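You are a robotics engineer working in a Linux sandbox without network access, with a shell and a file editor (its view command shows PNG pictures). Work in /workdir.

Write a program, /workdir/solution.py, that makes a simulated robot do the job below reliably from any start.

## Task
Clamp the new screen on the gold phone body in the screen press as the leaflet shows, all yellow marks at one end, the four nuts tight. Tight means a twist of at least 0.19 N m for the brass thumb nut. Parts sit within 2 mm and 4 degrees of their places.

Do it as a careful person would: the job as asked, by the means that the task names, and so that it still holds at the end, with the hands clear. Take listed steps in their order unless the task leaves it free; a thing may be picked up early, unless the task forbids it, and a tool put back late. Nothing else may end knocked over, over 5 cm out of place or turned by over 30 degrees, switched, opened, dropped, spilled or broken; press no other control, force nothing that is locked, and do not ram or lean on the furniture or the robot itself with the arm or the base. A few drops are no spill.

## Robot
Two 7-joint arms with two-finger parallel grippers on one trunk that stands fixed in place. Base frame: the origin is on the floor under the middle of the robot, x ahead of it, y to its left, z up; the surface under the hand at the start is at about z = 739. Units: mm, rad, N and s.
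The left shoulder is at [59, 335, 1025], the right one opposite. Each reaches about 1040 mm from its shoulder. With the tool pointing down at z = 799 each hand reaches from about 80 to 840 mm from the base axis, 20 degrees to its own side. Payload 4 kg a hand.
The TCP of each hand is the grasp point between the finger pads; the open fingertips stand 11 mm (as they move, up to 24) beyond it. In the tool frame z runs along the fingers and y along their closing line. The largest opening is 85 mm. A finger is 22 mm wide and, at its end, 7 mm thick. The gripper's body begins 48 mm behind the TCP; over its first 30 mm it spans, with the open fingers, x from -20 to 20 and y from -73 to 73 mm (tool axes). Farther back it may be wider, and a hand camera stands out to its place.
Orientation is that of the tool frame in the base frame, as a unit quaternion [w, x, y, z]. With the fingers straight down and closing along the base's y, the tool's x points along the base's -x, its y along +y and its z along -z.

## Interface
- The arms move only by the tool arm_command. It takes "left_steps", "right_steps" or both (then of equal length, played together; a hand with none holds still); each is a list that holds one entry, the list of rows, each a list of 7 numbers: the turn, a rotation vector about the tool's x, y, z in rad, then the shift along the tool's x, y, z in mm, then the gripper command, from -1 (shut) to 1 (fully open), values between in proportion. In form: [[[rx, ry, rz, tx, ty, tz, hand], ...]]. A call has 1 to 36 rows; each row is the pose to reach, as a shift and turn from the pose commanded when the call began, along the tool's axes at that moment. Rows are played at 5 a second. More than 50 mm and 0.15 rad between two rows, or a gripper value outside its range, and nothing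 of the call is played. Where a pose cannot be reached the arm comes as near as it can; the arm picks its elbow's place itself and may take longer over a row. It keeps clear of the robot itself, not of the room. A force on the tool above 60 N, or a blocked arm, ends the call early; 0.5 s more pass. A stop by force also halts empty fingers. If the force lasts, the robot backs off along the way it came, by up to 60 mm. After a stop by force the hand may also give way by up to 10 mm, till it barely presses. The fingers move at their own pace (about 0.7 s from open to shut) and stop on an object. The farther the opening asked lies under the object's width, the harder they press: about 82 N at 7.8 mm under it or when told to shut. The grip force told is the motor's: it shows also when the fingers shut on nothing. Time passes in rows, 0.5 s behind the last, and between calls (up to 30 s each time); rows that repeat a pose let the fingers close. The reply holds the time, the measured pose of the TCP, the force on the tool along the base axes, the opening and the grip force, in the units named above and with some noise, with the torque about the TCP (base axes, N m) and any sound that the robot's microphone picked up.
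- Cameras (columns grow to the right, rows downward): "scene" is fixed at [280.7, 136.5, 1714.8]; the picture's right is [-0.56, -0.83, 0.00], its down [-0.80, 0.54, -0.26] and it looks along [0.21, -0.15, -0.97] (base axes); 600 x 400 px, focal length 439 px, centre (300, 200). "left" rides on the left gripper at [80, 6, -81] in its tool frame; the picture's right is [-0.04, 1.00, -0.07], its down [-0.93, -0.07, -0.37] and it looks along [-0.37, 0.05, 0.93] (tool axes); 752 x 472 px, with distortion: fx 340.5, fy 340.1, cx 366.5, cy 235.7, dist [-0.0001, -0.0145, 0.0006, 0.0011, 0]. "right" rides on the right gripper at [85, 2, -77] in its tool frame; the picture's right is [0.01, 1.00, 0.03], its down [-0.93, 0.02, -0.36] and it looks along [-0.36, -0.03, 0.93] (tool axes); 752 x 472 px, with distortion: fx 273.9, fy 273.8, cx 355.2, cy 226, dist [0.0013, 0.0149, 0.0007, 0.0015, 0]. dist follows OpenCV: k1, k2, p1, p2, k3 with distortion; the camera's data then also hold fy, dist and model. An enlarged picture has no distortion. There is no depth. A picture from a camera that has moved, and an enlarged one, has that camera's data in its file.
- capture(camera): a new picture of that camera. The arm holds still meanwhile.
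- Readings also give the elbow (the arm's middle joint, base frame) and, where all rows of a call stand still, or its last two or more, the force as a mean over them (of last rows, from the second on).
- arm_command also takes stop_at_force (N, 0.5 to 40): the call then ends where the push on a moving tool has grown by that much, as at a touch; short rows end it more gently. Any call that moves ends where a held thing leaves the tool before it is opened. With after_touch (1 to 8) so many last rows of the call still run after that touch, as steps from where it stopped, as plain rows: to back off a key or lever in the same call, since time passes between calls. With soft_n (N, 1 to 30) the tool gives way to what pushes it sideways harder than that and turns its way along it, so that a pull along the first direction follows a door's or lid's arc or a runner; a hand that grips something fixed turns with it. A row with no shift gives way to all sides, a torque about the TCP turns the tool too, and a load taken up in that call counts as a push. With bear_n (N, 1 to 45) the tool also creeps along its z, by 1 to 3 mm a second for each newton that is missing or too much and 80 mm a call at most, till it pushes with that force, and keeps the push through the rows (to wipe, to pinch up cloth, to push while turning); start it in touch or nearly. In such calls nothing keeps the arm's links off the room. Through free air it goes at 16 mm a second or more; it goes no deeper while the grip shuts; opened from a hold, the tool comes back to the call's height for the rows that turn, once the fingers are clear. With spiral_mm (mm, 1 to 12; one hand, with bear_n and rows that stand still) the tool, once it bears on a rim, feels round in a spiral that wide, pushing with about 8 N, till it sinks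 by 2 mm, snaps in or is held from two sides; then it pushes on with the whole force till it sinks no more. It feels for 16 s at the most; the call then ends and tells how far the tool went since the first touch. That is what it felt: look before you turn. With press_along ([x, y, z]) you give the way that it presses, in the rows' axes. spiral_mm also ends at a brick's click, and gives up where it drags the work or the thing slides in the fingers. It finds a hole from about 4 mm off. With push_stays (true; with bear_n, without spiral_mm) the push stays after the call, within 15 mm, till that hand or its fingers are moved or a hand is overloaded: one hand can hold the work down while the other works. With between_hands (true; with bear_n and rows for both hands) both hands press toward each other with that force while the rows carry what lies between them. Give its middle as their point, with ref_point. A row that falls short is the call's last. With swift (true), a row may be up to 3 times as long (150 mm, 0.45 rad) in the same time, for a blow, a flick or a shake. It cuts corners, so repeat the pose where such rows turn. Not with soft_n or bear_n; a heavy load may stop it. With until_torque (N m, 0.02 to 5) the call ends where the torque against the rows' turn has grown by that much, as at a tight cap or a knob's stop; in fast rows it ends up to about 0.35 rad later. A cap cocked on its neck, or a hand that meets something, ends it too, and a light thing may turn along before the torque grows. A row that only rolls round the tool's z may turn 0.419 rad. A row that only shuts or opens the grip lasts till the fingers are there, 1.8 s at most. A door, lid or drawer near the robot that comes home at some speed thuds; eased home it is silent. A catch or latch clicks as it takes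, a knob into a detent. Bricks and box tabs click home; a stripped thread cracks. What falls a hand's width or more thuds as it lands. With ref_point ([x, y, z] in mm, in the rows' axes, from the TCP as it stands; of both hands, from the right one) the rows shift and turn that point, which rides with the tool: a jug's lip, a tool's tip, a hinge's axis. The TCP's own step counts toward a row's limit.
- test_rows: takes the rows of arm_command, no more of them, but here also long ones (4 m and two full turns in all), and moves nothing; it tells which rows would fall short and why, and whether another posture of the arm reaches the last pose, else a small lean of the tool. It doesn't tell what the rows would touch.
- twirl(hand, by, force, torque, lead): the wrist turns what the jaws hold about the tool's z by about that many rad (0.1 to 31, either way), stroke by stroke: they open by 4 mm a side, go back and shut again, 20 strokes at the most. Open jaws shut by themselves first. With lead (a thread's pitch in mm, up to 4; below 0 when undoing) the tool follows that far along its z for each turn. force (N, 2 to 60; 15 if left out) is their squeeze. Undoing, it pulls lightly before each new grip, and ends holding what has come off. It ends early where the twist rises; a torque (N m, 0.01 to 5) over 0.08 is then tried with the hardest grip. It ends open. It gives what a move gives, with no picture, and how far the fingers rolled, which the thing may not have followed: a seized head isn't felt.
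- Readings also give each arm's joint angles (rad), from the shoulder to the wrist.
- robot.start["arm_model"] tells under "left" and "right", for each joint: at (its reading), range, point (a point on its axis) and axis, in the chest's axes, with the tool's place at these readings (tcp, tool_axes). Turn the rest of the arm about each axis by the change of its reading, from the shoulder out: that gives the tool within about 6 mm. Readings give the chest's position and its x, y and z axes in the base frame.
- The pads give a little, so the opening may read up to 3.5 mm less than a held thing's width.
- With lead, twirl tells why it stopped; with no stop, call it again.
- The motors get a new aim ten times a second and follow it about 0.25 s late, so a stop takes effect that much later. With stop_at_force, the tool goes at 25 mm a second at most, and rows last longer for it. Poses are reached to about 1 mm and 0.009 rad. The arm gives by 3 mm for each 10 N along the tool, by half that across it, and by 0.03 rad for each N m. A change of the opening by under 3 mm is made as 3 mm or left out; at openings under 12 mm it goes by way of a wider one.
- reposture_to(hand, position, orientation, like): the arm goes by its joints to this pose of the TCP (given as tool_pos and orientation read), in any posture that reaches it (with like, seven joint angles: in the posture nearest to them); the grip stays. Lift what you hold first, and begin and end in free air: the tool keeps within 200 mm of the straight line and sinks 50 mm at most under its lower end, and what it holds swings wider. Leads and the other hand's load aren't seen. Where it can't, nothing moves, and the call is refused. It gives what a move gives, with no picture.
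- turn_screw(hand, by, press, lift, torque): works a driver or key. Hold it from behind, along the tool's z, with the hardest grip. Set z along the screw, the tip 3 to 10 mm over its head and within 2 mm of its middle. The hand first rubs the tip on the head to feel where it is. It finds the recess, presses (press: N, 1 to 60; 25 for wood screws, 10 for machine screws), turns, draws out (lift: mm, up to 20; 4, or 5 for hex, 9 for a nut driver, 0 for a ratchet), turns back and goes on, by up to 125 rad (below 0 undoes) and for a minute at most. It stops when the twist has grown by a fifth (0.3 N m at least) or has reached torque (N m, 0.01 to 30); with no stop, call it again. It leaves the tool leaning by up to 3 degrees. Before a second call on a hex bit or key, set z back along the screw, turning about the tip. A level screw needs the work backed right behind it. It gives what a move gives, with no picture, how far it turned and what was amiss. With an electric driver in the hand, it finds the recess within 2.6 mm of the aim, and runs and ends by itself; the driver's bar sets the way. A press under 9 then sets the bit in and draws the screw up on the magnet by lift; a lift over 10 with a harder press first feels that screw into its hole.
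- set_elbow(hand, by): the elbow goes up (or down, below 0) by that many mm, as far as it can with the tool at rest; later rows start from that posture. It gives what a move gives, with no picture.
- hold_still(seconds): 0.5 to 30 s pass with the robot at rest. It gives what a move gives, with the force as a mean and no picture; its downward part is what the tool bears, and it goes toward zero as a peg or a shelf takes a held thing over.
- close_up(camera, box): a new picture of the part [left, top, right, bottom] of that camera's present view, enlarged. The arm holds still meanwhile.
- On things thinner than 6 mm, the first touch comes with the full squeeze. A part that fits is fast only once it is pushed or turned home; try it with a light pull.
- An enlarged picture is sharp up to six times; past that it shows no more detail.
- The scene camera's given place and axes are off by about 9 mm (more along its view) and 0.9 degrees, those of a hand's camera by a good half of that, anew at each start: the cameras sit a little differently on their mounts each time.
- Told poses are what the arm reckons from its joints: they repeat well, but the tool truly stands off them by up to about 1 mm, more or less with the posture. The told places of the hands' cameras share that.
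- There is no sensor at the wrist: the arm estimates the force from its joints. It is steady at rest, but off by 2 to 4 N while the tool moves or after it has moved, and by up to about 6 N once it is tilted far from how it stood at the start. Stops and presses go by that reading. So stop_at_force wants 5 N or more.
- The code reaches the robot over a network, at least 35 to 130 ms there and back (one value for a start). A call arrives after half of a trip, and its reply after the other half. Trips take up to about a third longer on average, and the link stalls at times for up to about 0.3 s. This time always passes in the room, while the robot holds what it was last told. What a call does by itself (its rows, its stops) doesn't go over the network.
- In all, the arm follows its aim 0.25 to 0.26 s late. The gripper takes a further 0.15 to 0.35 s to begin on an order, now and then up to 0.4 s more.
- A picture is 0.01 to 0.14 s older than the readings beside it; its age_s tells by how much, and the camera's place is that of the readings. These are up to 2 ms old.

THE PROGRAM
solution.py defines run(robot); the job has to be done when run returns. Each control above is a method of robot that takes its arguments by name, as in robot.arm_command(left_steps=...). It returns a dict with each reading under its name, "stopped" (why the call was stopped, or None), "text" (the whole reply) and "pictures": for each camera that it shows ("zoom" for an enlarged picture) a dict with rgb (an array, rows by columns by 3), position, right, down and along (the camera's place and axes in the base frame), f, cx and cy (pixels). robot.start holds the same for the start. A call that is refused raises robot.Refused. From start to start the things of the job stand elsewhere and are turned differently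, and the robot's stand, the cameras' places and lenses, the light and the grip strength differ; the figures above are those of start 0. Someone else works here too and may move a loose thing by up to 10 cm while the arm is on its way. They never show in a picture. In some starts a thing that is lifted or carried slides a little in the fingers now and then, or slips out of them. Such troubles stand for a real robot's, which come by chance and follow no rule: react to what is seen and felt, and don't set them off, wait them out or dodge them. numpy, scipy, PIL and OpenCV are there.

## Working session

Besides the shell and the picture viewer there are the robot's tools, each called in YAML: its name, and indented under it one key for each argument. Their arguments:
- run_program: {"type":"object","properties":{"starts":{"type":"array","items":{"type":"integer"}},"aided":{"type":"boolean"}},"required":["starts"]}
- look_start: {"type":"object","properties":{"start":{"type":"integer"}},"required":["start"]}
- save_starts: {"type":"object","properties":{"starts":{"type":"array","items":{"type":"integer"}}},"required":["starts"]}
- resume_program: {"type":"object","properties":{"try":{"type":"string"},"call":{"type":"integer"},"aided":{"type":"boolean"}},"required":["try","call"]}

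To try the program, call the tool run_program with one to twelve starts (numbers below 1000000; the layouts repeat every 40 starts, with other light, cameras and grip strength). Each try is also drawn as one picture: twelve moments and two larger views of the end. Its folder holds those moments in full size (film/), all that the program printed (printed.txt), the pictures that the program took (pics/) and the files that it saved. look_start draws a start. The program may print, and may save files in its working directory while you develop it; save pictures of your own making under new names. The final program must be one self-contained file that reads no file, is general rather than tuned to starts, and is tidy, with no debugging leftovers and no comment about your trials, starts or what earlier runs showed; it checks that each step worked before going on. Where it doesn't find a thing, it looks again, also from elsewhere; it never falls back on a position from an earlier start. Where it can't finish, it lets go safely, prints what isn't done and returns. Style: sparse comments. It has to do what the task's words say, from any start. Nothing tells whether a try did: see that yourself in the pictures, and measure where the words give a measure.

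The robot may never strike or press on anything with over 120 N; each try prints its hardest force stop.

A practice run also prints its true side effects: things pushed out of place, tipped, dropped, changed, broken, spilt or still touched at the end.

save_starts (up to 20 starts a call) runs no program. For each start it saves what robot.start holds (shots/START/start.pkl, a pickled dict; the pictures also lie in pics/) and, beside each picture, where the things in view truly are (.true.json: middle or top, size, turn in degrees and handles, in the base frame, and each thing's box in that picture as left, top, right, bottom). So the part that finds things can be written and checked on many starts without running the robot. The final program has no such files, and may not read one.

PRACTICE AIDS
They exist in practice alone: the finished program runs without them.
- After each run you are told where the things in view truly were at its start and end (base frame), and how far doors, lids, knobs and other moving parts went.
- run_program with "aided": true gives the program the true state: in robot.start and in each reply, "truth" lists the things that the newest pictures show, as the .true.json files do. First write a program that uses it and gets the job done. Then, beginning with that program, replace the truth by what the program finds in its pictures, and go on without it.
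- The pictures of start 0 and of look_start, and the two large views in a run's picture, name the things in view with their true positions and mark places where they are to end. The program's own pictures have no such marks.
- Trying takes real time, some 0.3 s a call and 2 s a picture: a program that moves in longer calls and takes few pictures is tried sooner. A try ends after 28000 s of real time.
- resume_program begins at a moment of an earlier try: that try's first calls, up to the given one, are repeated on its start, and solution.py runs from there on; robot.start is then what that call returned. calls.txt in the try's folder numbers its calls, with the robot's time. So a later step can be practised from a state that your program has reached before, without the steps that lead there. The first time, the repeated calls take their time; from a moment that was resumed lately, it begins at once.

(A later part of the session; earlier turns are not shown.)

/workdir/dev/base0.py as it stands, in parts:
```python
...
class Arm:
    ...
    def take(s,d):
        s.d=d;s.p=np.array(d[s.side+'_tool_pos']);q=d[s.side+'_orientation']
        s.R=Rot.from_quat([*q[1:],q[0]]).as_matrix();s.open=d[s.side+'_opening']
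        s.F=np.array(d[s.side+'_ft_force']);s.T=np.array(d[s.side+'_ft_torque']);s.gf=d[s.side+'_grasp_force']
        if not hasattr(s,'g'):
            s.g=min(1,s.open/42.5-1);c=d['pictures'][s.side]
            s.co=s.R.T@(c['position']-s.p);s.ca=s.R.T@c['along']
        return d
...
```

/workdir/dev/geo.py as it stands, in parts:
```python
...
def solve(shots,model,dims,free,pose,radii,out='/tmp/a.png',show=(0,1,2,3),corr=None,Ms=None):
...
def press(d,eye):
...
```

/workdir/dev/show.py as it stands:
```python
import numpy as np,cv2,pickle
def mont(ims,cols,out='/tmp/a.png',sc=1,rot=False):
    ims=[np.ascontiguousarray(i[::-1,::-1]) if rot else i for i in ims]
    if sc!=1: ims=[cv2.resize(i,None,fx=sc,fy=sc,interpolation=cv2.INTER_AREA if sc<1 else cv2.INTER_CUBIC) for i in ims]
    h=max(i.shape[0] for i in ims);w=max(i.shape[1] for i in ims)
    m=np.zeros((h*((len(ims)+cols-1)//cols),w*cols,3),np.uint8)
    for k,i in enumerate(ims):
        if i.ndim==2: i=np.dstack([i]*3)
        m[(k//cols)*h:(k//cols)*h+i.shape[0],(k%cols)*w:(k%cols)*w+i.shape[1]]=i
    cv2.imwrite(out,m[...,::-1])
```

View /tmp/a.png

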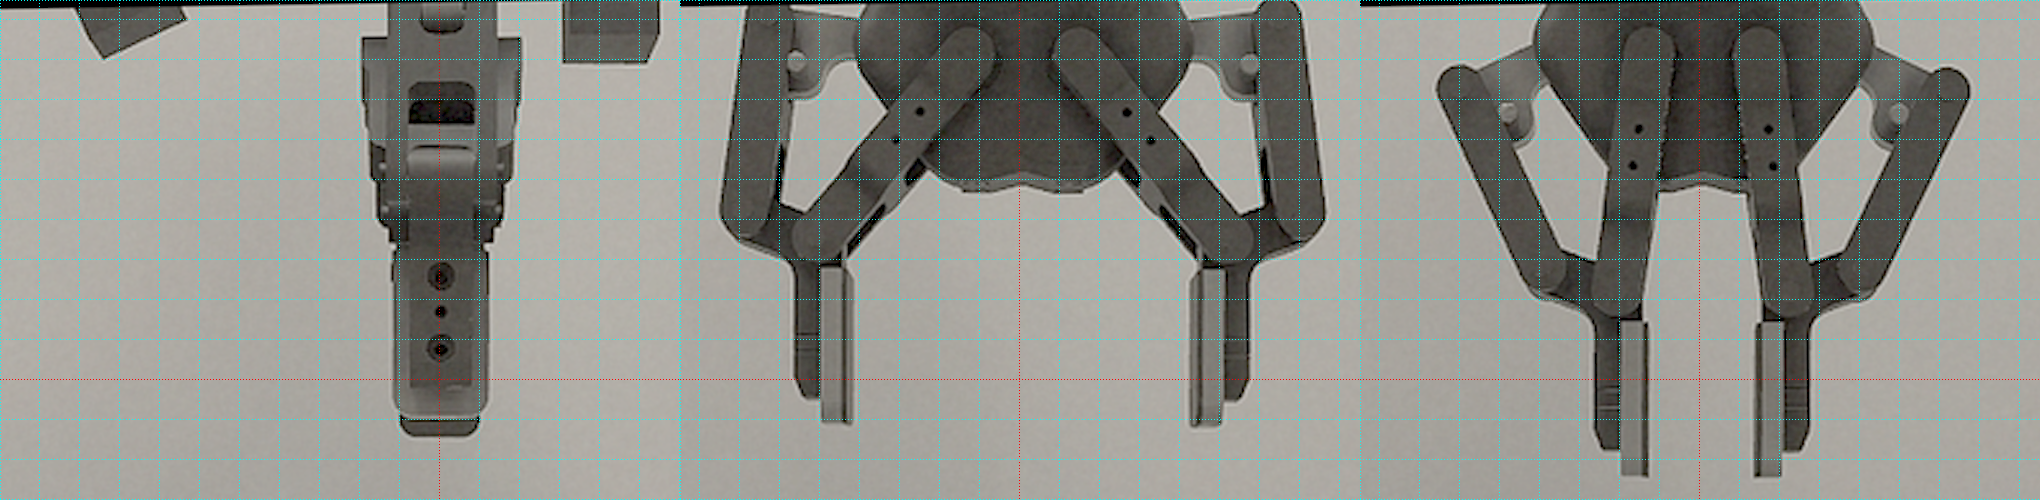

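```bash
cd /workdir/dev; cat > p1.py <<'E'
"""Clamps the new screen on the phone body in the screen press.

Lengths are in mm and angles in degrees; poses are 4 x 4 matrices. The press
frame lies on the middle of its base plate, with the yellow mark at -x. A
part's frame lies on its top face, with x along its length.
"""
import itertools
from collections import namedtuple

import cv2
import numpy as np
from scipy.ndimage import gaussian_filter1d
from scipy.optimize import least_squares
from scipy.spatial.transform import Rotation


class Retry(Exception):
    """A step went wrong in a way that another attempt may mend."""


class GiveUp(Exception):
    """The job cannot be finished."""


# ---------------------------------------------------------------- geometry

def frame(shift=(0, 0, 0), turn=(0, 0, 0)):
    pose = np.eye(4)
    pose[:3, :3] = cv2.Rodrigues(np.radians(np.array(turn, float)))[0]
    pose[:3, 3] = shift
    return pose


def level(x, y, z, yaw=0):
    return frame((x, y, z), (0, 0, yaw))


def raised(pose, by):
    return frame((0, 0, by)) @ pose


def inv(pose):
    return np.linalg.inv(pose)


def apply(pose, points):
    return np.asarray(points, float) @ pose[:3, :3].T + pose[:3, 3]


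def turn_of(pose):
    return Rotation.from_matrix(pose[:3, :3]).as_rotvec(degrees=True)


def heading(pose):
    return np.degrees(np.arctan2(pose[1, 0] - pose[0, 1], pose[0, 0] + pose[1, 1]))


def slant(pose):
    return np.degrees(np.arccos(np.clip(pose[2, 2], -1, 1)))


def norm(vectors):
    return np.linalg.norm(vectors, axis=-1)


def unit(vectors):
    vectors = np.asarray(vectors, float)
    return vectors / np.maximum(norm(vectors), 1e-9)[..., None]


def prism(corners, bottom, top):
    """A convex solid as 18 half spaces, from an anticlockwise outline."""
    corners = np.array(corners, float)
    along = unit(np.roll(corners, -1, 0) - corners)
    out = np.c_[along[:, 1], -along[:, 0]]
    sides = np.c_[out, np.zeros(len(out)), -(out * corners).sum(1)]
    return np.resize(np.r_[sides, [[0, 0, 1, -top], [0, 0, -1, bottom]]], (18, 4))


def box(xs, ys, zs):
    (x0, x1), (y0, y1) = sorted(xs), sorted(ys)
    return prism([(x0, y0), (x1, y0), (x1, y1), (x0, y1)], *sorted(zs))


def ring(count, radius=1.0):
    angles = (np.arange(count) + 0.5) * 2 * np.pi / count
    return radius * np.c_[np.cos(angles), np.sin(angles)]


def cylinder(x, y, radius, bottom, top):
    return prism(ring(16, radius) + (x, y), bottom, top)


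def slab(a, b, radius, height):
    corners = ring(16, radius)
    return prism(corners + np.sign(corners) * (a - radius, b - radius), -height, 0)


def moved(solids, pose):
    return solids @ inv(pose)


NOTHING = np.zeros((0, 18, 4))


def beyond_faces(solids, points):
    return solids[..., :3] @ np.transpose(points) + solids[..., 3:]


def clearance(solids, points):
    return beyond_faces(solids, points).max(1).min()


def blocked(solids, points, eye, grow=0.0):
    """Which of the sight lines from the points to the eye cross a solid."""
    near = beyond_faces(solids, points) - grow
    change = beyond_faces(solids, [eye]) - grow - near
    change[np.abs(change) < 1e-9] = 1e-9
    crossing = -near / change
    enter = np.where(change < 0, crossing, 0).max(1, initial=0)
    leave = np.where(change > 0, crossing, 1).min(1, initial=1)
    return (enter < leave).any(0)


# ------------------------------------------------------------------ shapes

# The way that the logarithm of a colour changes across an edge, going inward.
ANY, DARK = np.zeros(3), unit((-1, -1, -1))
RED, GREEN, BLUE = unit((2, -1, -1)), unit((-1, 2, -1)), unit((-1, 0, 1))
YELLOW, ORANGE = unit((1, 1, -2)), unit((1, 0, -1))

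PIN = np.array([69.5, 24, 10.8])
STUD = np.array([32, 48, 43.6])
SHOULDER = 29.5
BASE_HEIGHT = 13
BOARD_THICKNESS = 5.7
RAIL_HEIGHT = 7.3
CORNERS = list(itertools.product((-1, 1), repeat=2))


def line(start, end, count, cue=ANY):
    """Edge samples: rows of point, direction and colour cue to the left."""
    start, end = np.array(start, float), np.array(end, float)
    share = 0.06 + 0.88 * (np.arange(count)[:, None] + 0.5) / count
    return np.c_[start + (end - start) * share, np.tile(np.r_[unit(end - start), cue], (count, 1))]


def rectangle(x0, x1, y0, y1, z, cue=ANY, cut=0, pitch=6):
    nx, ny = (max(2, round((size - 2 * cut) / pitch)) for size in (x1 - x0, y1 - y0))
    return np.r_[line((x0 + cut, y0, z), (x1 - cut, y0, z), nx, cue),
                 line((x1, y0 + cut, z), (x1, y1 - cut, z), ny + 2, cue),
                 line((x1 - cut, y1, z), (x0 + cut, y1, z), nx, cue),
                 line((x0, y1 - cut, z), (x0, y0 + cut, z), ny + 2, cue)]


def circle(x, y, z, radius, count, cue=ANY):
    out = ring(count)
    return np.c_[out * radius + (x, y), np.full(count, z), -out[:, 1], out[:, 0],
                 np.zeros(count), np.tile(cue, (count, 1))]


def rounded(a, b, radius, z):
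    arcs = circle(0, 0, z, radius, 12)
    arcs[:, :2] += np.sign(arcs[:, :2]) * (a - radius, b - radius)
    return np.r_[rectangle(-a, a, -b, b, z, cut=radius), arcs]


def grid(xs, ys):
    return np.array(list(itertools.product(xs, ys)), float)


class Shape:
    """A thing's edges, upright rods, solids and coloured patches."""

    def __init__(self, scale, height, edges, solids, rods=(), tint=ANY, patches=()):
        self.height = height * scale
        self.edges = np.concatenate(edges) * np.r_[[scale] * 3, [1] * 6]
        self.solids = np.array(solids) * (1, 1, 1, scale)
        self.rods = np.array(rods) * scale
        self.tint = tint
        self.patches = [(colour, points * scale) for colour, points in patches]

    def seen_from(self, eye):
        edges = [self.edges]
        for x, y, radius, bottom, top in self.rods:
            toward = eye[:2] - (x, y)
            cos = min(1, radius / norm(toward))
            toward = unit(toward)
            for side in (-1, 1):
                across = side * np.sqrt(1 - cos ** 2) * np.array([-toward[1], toward[0]])
                rim = (x, y) + radius * (cos * toward + across)
                edges.append(line((*rim, bottom), (*rim, top), 2 + int((top - bottom) / 6)))
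        edges = np.concatenate(edges)
        edges = edges[~blocked(self.solids, edges[:, :3], eye, -0.25)]
        if self.tint.any():
            sight = edges[:, :3] - eye
            left = unit(np.cross(edges[:, 3:6], sight))
            filled = [blocked(self.solids, eye + 2 * (sight + side * left), eye) for side in (0.7, -0.7)]
            edges[:, 6:] += np.outer(filled[0] * 1.0 - filled[1], self.tint)
        return edges


def press_shape(scale):
    edges = [rectangle(-58, 58, -25, 25, 5.35, RED), rectangle(-58, 58, -25, 25, 0, RED),
             rectangle(-90.05, -80, -24, 24, 0, YELLOW, pitch=4)]
    solids = [box((-58, 58), (-25, 25), (-1, 5.3)), box((-92, 92), (-62, 62), (-BASE_HEIGHT, 0))]
    rods = []
    for corner in CORNERS:
        x, y = STUD[:2] * corner
        edges += [circle(x, y, STUD[2], 1.95, 8), circle(x, y, SHOULDER, 5.05, 10)]
        rods += [(x, y, 5.95, 1, SHOULDER - 1), (x, y, 3, SHOULDER + 3, STUD[2] - 1.5)]
        solids += [cylinder(x, y, 5.95, 0, SHOULDER), cylinder(x, y, 3, 0, STUD[2])]
        x, y = PIN[:2] * corner
        rods.append((x, y, 2.5, 0, 6))
        solids.append(cylinder(x, y, 2.5, 0, PIN[2]))
    return Shape(scale, BASE_HEIGHT, edges, solids, rods,
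                 patches=[("red", grid((-48, -24, 0, 24, 48), (-17, 0, 17))),
                          ("yellow", grid([-85], (-16, 0, 16))),
                          ("grey", grid((-70, 70), (-35, 0, 35)))])


def mould_shape(scale):
    end, inner, back, face, tip, foot, wall, top = 37.9, 29.6, -6.9, 7, 24.1, -19.9, 2.1, 4.1
    edges = [line((-end, back, z), (end, back, z), 12) for z in (0, foot)]
    edges += [line((-inner, face, z), (inner, face, z), 10) for z in (wall, foot)]
    solids = [box((-end, end), (back, face), (foot, 0)), box((-end, end), (3.6, face), (foot, 3))]
    for side in (-1, 1):
        a, b = side * end, side * inner
        edges.append(circle(side * PIN[1], 0, 0, 2.98, 14, DARK))
        edges += [line((a, back, z), (a, 3, z), 3) for z in (0, foot)]
        for z in (wall, foot):
            edges += [line((x, face, z), (x, tip, z), 4) for x in (a, b)]
            edges.append(line((a, tip, z), (b, tip, z), 3))
        edges += [line((side * x, face + 1.4, top), (side * x, 22.7, top), 3) for x in (31, 36.45)]
        edges.append(line((side * 31, 22.7, top), (side * 36.45, 22.7, top), 2))
        edges += [line((x, y, foot), (x, y, -1), 4) for x, y in ((a, back), (a, tip), (b, tip))]
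        solids += [box((a, b), (3.6, tip), (foot, wall)),
                   box((side * 31, side * 36.45), (4.5, 22.7), (0, top))]
    green = np.r_[grid((-33, -14, 0, 14, 33), (-3, 3)), grid((-34, 34), (11, 16, 21))]
    return Shape(scale, -foot, edges, solids, tint=GREEN,
                 patches=[("green", green), ("grey", grid((-10, 0, 10), [24]))])


def body_shape(scale):
    edges = [rounded(61.9, 29, 9.1, 0), rounded(61.9, 29, 9.1, -6.05),
             rectangle(-57.9, -45.7, -20, 20, -0.1, YELLOW),
             rectangle(-30, 48, -25, 5, -0.8, DARK), rectangle(-44, 48, 8, 25, -1.1, DARK),
             rectangle(49.8, 57, -22, 22, -0.8, DARK)]
    solids = [slab(61.9, 29, 9.1, 6) @ frame((0, 0, 1.4))]
    return Shape(scale, 7.4, edges, solids,
                 patches=[("yellow", grid([-52], (-14, -7, 0, 7, 14))),
                          ("grey", grid((-20, -10, 30, 40), (-18, -2))),
                          ("light", grid([-37], (-19, -14, -9, 0)))])


def screen_shape(scale):
    edges = [rounded(61.9, 29, 9.1, 0), rounded(61.9, 29, 9.1, -2.7),
             rectangle(-48, 48.2, -25.55, 25.55, 0, DARK), rectangle(-60, -49.9, -18, 18, 0, YELLOW)]
    return Shape(scale, 2.8, edges, [slab(61.9, 29, 9.1, 2.8)],
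                 patches=[("yellow", grid([-55], (-12, -6, 0, 6, 12))),
                          ("dark", grid((-40, -34, 0, 38), (-16, 0, 16))),
                          ("light", grid([55], (-18, -10, 10, 18)))])


def foam_shape(scale):
    edges = [rounded(61.3, 28.4, 8.3, z) for z in (0, -5)]
    return Shape(scale, 5, edges, [slab(61.3, 28.4, 8.3, 5)], tint=ORANGE,
                 patches=[("orange", grid((-54, -27, 0, 27, 54), (-22, 0, 22)))])


def plate_shape(scale):
    edges = [rounded(61.2, 28.25, 8.2, z) for z in (-0.2, -7.7)]
    return Shape(scale, 8, edges, [slab(61.2, 28.25, 8.2, 7.7) @ frame((0, 0, 0.2))],
                 patches=[("black", grid((-53, -37, -18, 0, 18, 37, 53), (-19, 0, 19))),
                          ("plain", grid((-52, -44, -36, -18, 0, 18, 36, 44, 52), (-16, -6, 6, 16)))])


def bar_shape(scale):
    edges = [rectangle(-58.9, 58.9, -9.85, 9.85, z) for z in (-0.1, -7.9)]
    edges += [circle(side * STUD[1], 0, 0, 3.7, 14, DARK) for side in (-1, 1)]
    return Shape(scale, 8, edges, [box((-58.9, 58.9), (-9.85, 9.85), (-7.9, -0.1))], tint=BLUE,
                 patches=[("blue", grid((-55, -38, -19, 0, 19, 38, 55), (-6, 0, 6)))])


def nut_shape(scale):
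    edges = [circle(0, 0, z, 12.83, 50) for z in (0, -14)] + [circle(0, 0, 0, 3.34, 24, DARK)]
    return Shape(scale, 14, edges, [cylinder(0, 0, 12.95, -14, 0)], [(0, 0, 12.9, -14, 0)], YELLOW,
                 patches=[("yellow", ring(10, 8.5))])


SHAPES = dict(mould=mould_shape, body=body_shape, screen=screen_shape, foam=foam_shape,
              plate=plate_shape, bar=bar_shape, nut=nut_shape)


E
cat > p2.py <<'E'
# ------------------------------------------------------------------ vision

def camera_pose(picture):
    pose = frame(picture["position"])
    u, _, vt = np.linalg.svd(np.c_[picture["right"], picture["down"], picture["along"]])
    pose[:3, :3] = u @ vt
    return pose


class View:
    """An undistorted picture from a hand's camera."""

    def __init__(self, picture, hand):
        rgb = np.ascontiguousarray(picture["rgb"], np.uint8)
        self.focal = picture["f"]
        self.centre = np.array([picture["cx"], picture["cy"]]) - 0.5
        if "dist" in picture:
            ideal = np.array([[self.focal, 0, self.centre[0]], [0, self.focal, self.centre[1]], [0, 0, 1]])
            lens = ideal.copy()
            lens[1, 1] = picture["fy"]
            rgb = cv2.undistort(rgb, lens, np.array(picture["dist"], float), None, ideal)
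        self.rgb = cv2.GaussianBlur(rgb.astype(np.float32), (0, 0), 0.7)
        self.grain = max(0.4, np.median(norm(self.rgb[::4, 2::4] - self.rgb[::4, :-2:4])) / 2)
        self.told = camera_pose(picture)
        self.hand = hand
        self.fingers = hand.solids()

    @property
    def pose(self):
        return self.told @ self.hand.camera_fix

    def pixels(self, points):
        """Pixels of points given in the camera's frame."""
        return points[..., :2] / np.maximum(points[..., 2:], 1) * self.focal + self.centre

    def shows(self, pixels, margin=4):
        size = np.array(self.rgb.shape[1::-1])
        return np.minimum(pixels, size - 1 - pixels).min(-1) > margin

    def colours(self, pixels):
        return cv2.remap(self.rgb, pixels.astype(np.float32), None, cv2.INTER_LINEAR,
                         borderMode=cv2.BORDER_REPLICATE)


def match_edges(view, shape, pose, reach, others):
    """Rows of a model point, the plane of sight of the edge found near it, weight and pixel size."""
    camera = view.pose
    to_camera = inv(camera) @ pose
    edges = shape.seen_from(inv(to_camera)[:3, 3])
    hidden = blocked(np.r_[view.fingers, others], apply(pose, edges[:, :3]), camera[:3, 3], -0.4)
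    edges = edges[~hidden & view.shows(view.pixels(apply(to_camera, edges[:, :3])), 8)]
    if len(edges) < 8:
        return np.zeros((0, 9))
    points, cues = apply(to_camera, edges[:, :3]), edges[:, 6:]
    across = unit(np.cross(edges[:, 3:6] @ to_camera[:3, :3].T, points)[:, :2])
    along = np.c_[-across[:, 1], across[:, 0]]
    pixels, pixel_size = view.pixels(points), points[:, 2] / view.focal
    span = np.maximum(reach / pixel_size, 2)
    count = int(np.clip(span.max() / 0.7, 6, 40))
    steps = np.arange(-count - 2, count + 3) / count
    track = pixels[:, None] + across[:, None] * np.outer(span, steps)[..., None]
    spread = np.maximum(1, span / 8)[:, None, None] * along[:, None]
    profile = np.mean([view.colours(track + k * spread) for k in range(-2, 3)], axis=0)
    coarse = reach > 1.6
    if coarse:
        profile = gaussian_filter1d(profile, count / 14, axis=1)
    slope = (profile[:, 2:] - profile[:, :-2]) * (count / span / 2)[:, None, None]
    contrast = norm(slope)
    relative = slope / (profile[:, 1:-1] + 10)
    agreement = (relative * cues[:, None]).sum(-1)
    cued = cues.any(1)[:, None]
    if coarse:
        strength = np.where(cued, np.maximum(agreement, 0), norm(relative))
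    else:
        strength = contrast
    before, middle, after = strength[:, :-2], strength[:, 1:-1], strength[:, 2:]
    peaks = (middle > before) & (middle >= after) & (agreement[:, 1:-1] >= 0)
    merit = peaks * np.where(cued & coarse, middle, np.sqrt(middle)) * np.exp(-steps[2:-2] ** 2)
    best = np.arange(len(edges)), merit.argmax(1)
    curve = np.minimum(before[best] - 2 * middle[best] + after[best], -1e-9)
    offset = steps[2:-2][best[1]] + np.clip((before[best] - after[best]) / curve, -1, 1) / (2 * count)
    seen = contrast[:, 1:-1][best]
    weight = (merit[best] > 0) * seen ** 2 / (seen ** 2 + (1.5 * view.grain) ** 2)
    if coarse and cued.any():
        weight *= np.where(cued[:, 0], 1, 0.1)
    found = (pixels + across * (offset * span)[:, None] - view.centre) / view.focal
    normals = unit(np.c_[across, -(across * found).sum(1)]) @ camera[:3, :3].T
    return np.c_[edges[:, :3], normals, -normals @ camera[:3, 3], weight, pixel_size]


Fit = namedtuple("Fit", "pose support")
WIDE, NEAR, FINE = (9, 6, 4, 2.5, 1.5, 1), (4, 2.5, 1.5, 1, 0.8), (1.5, 1, 0.8)


def fit_pose(views, shape, guess, slack, reaches=NEAR, others=NOTHING):
    """Moves a shape onto its edges; slack is the doubt about the guess along and about its axes."""
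    pose, support = guess, 0
    prior = np.diag(1 / np.array(slack, float) ** 2)
    for reach in reaches:
        rows = np.concatenate([match_edges(view, shape, pose, reach, others) for view in views])
        if len(rows) < 20:
            return Fit(guess, 0)
        points, planes, weight, pixel_size = rows[:, :3], rows[:, 3:7], rows[:, 7], rows[:, 8]
        noise = np.maximum(reach / 4, pixel_size / 2)
        for _ in range(4):
            local = planes @ pose
            miss = (local[:, :3] * points).sum(1) + local[:, 3]
            slopes = np.c_[local[:, :3], np.radians(np.cross(points, local[:, :3]))]
            weighted = slopes.T * (weight / (noise ** 2 + miss ** 2) / 2)
            drift = inv(guess) @ pose
            step = np.linalg.solve(weighted @ slopes + prior,
                                   -weighted @ miss - prior @ np.r_[drift[:3, 3], turn_of(drift)])
            pose = pose @ frame(step[:3], step[3:])
        support = np.mean((np.abs(miss) < np.maximum(0.45 * reach, 0.8 * pixel_size)) & (weight > 0.5))
    return Fit(pose, support)


def ramp(values, zero, one):
    return np.clip((values - zero) / (one - zero), 0, 1)


class TopView:
    """A picture laid flat on a level plane, as maps of colours and of edge directions."""
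    CELL, DIRECTIONS, BORDER = 1.5, 12, 80

    def __init__(self, view, plane, half_size):
        self.plane = plane
        self.xs, self.ys = (np.arange(-half, half, self.CELL) for half in half_size)
        x, y = np.meshgrid(self.xs, self.ys)
        points = apply(plane, np.dstack([x, y, 0 * x]))
        pixels = view.pixels(apply(inv(view.pose), points))
        sparse = points[2::5, 2::5]
        hidden = blocked(view.fingers, sparse.reshape(-1, 3), view.pose[:3, 3], 2)
        hidden = cv2.resize(hidden.reshape(sparse.shape[:2]).astype(np.float32), x.shape[::-1]) > 0
        seen = view.shows(pixels) & ~hidden
        logs = np.log(view.colours(pixels) + 6)
        maps = {**self.colour_maps(logs, np.log(view.rgb[::6, ::6] + 6)), **self.edge_maps(logs)}
        self.maps = {key: np.pad(np.where(seen, values, 0.3).astype(np.float32), self.BORDER)
                     for key, values in maps.items()}

    @staticmethod
    def colour_maps(logs, whole):
        mix = np.array([[1, 0, 1 / 3], [-1, 1, 1 / 3], [0, -1, 1 / 3]], np.float32)
        whole = whole.reshape(-1, 3) @ mix
        white = np.r_[np.median(whole[:, :2], axis=0), np.percentile(whole[:, 2], 70)]
        warm, sunny, light = np.moveaxis(logs @ mix - white.astype(np.float32), 2, 0)
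        grey = ramp(np.hypot(warm, sunny), 0.35, 0.15)
        local = light - cv2.blur(light, (25, 25))
        yellow = ramp(sunny, 0.25, 0.5) * ramp(warm, 0.52, 0.38) * ramp(warm, -0.2, 0)
        return dict(grey=grey, yellow=cv2.dilate(yellow, np.ones((3, 3))),
                    red=ramp(warm, 0.2, 0.4), orange=ramp(warm, 0.28, 0.42) * ramp(sunny, 0.3, 0.55),
                    green=ramp(warm, -0.15, -0.35) * ramp(sunny, 0.1, 0.25),
                    blue=ramp(warm, -0.1, -0.3) * ramp(sunny, -0.05, -0.2),
                    light=ramp(local, -0.1, 0.15), dark=ramp(local, 0.3, 0.05),
                    black=grey * ramp(light, 0, -0.4))

    def edge_maps(self, logs):
        dx, dy = (cv2.Sobel(logs, cv2.CV_32F, *order) / 8 for order in ((1, 0), (0, 1)))
        cos, sin = (dx * dx - dy * dy).sum(2), (2 * dx * dy).sum(2)
        power = np.hypot(cos, sin) + 1e-12
        strength = power / (power + max(0.03 ** 2, 9 * np.median(power)))
        maps = dict(plain=ramp(cv2.dilate(np.sqrt(power), np.ones((5, 5))), 0.2, 0.08))
        for index in range(self.DIRECTIONS):
            angle = 2 * np.pi * index / self.DIRECTIONS
            aligned = strength * ramp(-(cos * np.cos(angle) + sin * np.sin(angle)) / power, 0.7, 0.95)
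            maps[index] = cv2.GaussianBlur(cv2.dilate(aligned, np.ones((3, 3))), (0, 0), 0.8)
        return maps

    def mean_at(self, keys, offsets):
        total = np.zeros((len(self.ys), len(self.xs)), np.float32)
        for key, (x, y) in zip(keys, np.round(offsets / self.CELL).astype(int) + self.BORDER):
            total += self.maps[key][y:y + len(self.ys), x:x + len(self.xs)]
        return total / len(offsets)

    def search(self, shape, yaws, count):
        """The best places for a shape whose top lies in the plane, as Fits."""
        edges = shape.edges[np.abs(shape.edges[:, 2]) < 2.4][::2]
        best, best_yaw = np.zeros((2, len(self.ys), len(self.xs)), np.float32)
        for yaw in yaws:
            spin = level(0, 0, 0, yaw)[:2, :2].T
            angles = np.degrees(np.arctan2(edges[:, 4], edges[:, 3])) + yaw
            keys = np.round(angles / 180 * self.DIRECTIONS).astype(int) % self.DIRECTIONS
            score = self.mean_at(keys, edges[:, :2] @ spin)
            for colour, points in shape.patches:
                score *= self.mean_at(itertools.repeat(colour), points @ spin)
            best_yaw[score > best] = yaw
            best = np.maximum(best, score)
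        places = []
        for _ in range(count):
            _, score, _, (x, y) = cv2.minMaxLoc(best)
            if score < 0.15:
                break
            places.append(Fit(self.plane @ level(self.xs[x], self.ys[y], 0, best_yaw[y, x]), score))
            cv2.circle(best, (x, y), 12, 0, -1)
        return places


E
cat > t1.py <<'E'
import sys,json,pickle,time
exec(open('p1.py').read()+open('p2.py').read())
from show import mont
np.set_printoptions(precision=2,suppress=True,linewidth=170)
class H:
    camera_fix=np.eye(4)
    def __init__(s,d,c): s.pose=frame(d[c+'_tool_pos'],(0,180,0))
    def solids(s): return moved(np.array([b for k in(-1,1) for b in(box((-11,11),(k*42,k*56),(-30,11)),box((-18,18),(k*20,k*75),(-90,-30)))]),s.pose)
nm={'black pressure plate':'plate','blue clamp bar':'bar','brass thumb nut':'nut','gold phone body':'body','green mould end':'mould','new white screen':'screen','orange foam pad':'foam','screen press':'press'}
O={}
for s in range(20):
    d=pickle.load(open(f'../shots/{s}/start.pkl','rb'))
    T={(t['name'],tuple(t['centre'])):t for c in('scene','left','right') for t in json.load(open(f'../shots/{s}/pics/000_{c}.true.json'))['things']}.values()
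    P=[t for t in T if t['name']=='screen press']
    if not P: continue
    P=P[0];sc=P['size'][0]/184;PP=level(*P['centre'][:2],P['foot_top_z'][0]+13*sc,P['yaw'])
    for c,sg in(('left',-1),('right',1)):
        v=View(d['pictures'][c],H(d,c))
        for k,f in {**SHAPES,'press':press_shape}.items():
            t0=time.time();sh=f(sc if k!='press' else 1);z=-13*sc+sh.height+(0 if k in('mould','nut','press') else 7.3 if k!='foam' else 5)
            tv=TopView(v,PP@level(sg*170,20,z),(280,170))
            for pl in tv.search(sh,[0] if k=='nut' else range(0,360 if k in('mould','body','screen','press') else 180,4),3):
                ft=fit_pose([v],sh,pl.pose,(5,5,3 if k!='press' else 20,3,3,5),WIDE if k=='press' else NEAR)
                e=min([norm(pl.pose[:2,3]-t['centre'][:2]) for t in T if nm.get(t['name'])==k]+[999])
                O.setdefault((k,bool(e<(17 if k!='mould' else 22))),[]).append((pl.support,ft.support,time.time()-t0,s*sg))
for k in sorted(O):
    a=np.array(O[k]);print(k,len(a),*np.percentile(a[:,:2],[0,10,50,90,100],axis=0).T,a[:,2].mean().round(2),a[np.argsort(a[:,0]*a[:,1]*(1 if k[1] else -1))[:4],3])
E
time python3 t1.py
```

```text
('bar', False) 54 [0.4  0.42 0.46 0.49 0.53] [0.47 0.51 0.65 0.73 0.76] 0.13 [ 11.  -3. -18.  18.]
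('bar', True) 60 [0.32 0.44 0.88 0.93 0.96] [0.46 0.58 0.79 0.95 0.98] 0.12 [ -8.   3.   4. -11.]
('body', False) 84 [0.18 0.21 0.29 0.52 0.58] [0.22 0.28 0.34 0.46 0.53] 0.3 [ -8. -15. -11.  -5.]
('body', True) 30 [0.33 0.44 0.94 0.98 0.98] [0.31 0.36 0.82 0.91 0.98] 0.29 [17.  0. -6.  3.]
('foam', False) 40 [0.15 0.31 0.53 0.56 0.57] [0.35 0.41 0.5  0.69 0.91] 0.11 [ 6. 11.  6. 12.]
('foam', True) 24 [0.49 0.54 0.97 0.99 0.99] [0.43 0.47 0.69 0.89 0.97] 0.1 [ 9.  4. 16.  1.]
('mould', False) 46 [0.17 0.19 0.3  0.4  0.53] [0.32 0.36 0.42 0.48 0.65] 0.2 [ 0.  0. -1. -4.]
('mould', True) 64 [0.19 0.23 0.55 0.87 0.93] [0.2  0.39 0.61 0.92 0.97] 0.21 [ 7. 13. -2. -5.]
('nut', False) 42 [0.16 0.28 0.35 0.47 0.52] [0.19 0.26 0.41 0.54 0.63] 0.06 [-15. -18.   5.  -7.]
('nut', True) 72 [0.27 0.75 0.95 0.97 0.98] [0.34 0.78 0.85 0.94 1.  ] 0.05 [16. -5.  9.  2.]
('plate', False) 90 [0.26 0.34 0.49 0.59 0.7 ] [0.39 0.52 0.63 0.78 0.87] 0.15 [  2. -17.  -5. -11.]
('plate', True) 24 [0.47 0.56 0.85 0.93 0.96] [0.56 0.66 0.81 0.94 0.99] 0.15 [7. 4. 9. 1.]
('press', False) 50 [0.17 0.22 0.28 0.31 0.36] [0.27 0.31 0.38 0.44 0.5 ] 0.26 [-18.   9.   5.  17.]
('press', True) 49 [0.2  0.26 0.77 0.95 0.98] [0.33 0.37 0.77 0.88 0.92] 0.23 [  3.   0.  18. -15.]
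('screen', False) 95 [0.21 0.25 0.36 0.66 0.7 ] [0.25 0.32 0.41 0.66 0.91] 0.25 [-18. -11.  -4.   0.]
('screen', True) 19 [0.38 0.97 0.99 0.99 1.  ] [0.42 0.7  0.87 0.94 0.98] 0.24 [ -5. -13.  -9. -16.]
real	0m58.177s
user	0m56.163s
sys	0m0.569s
```

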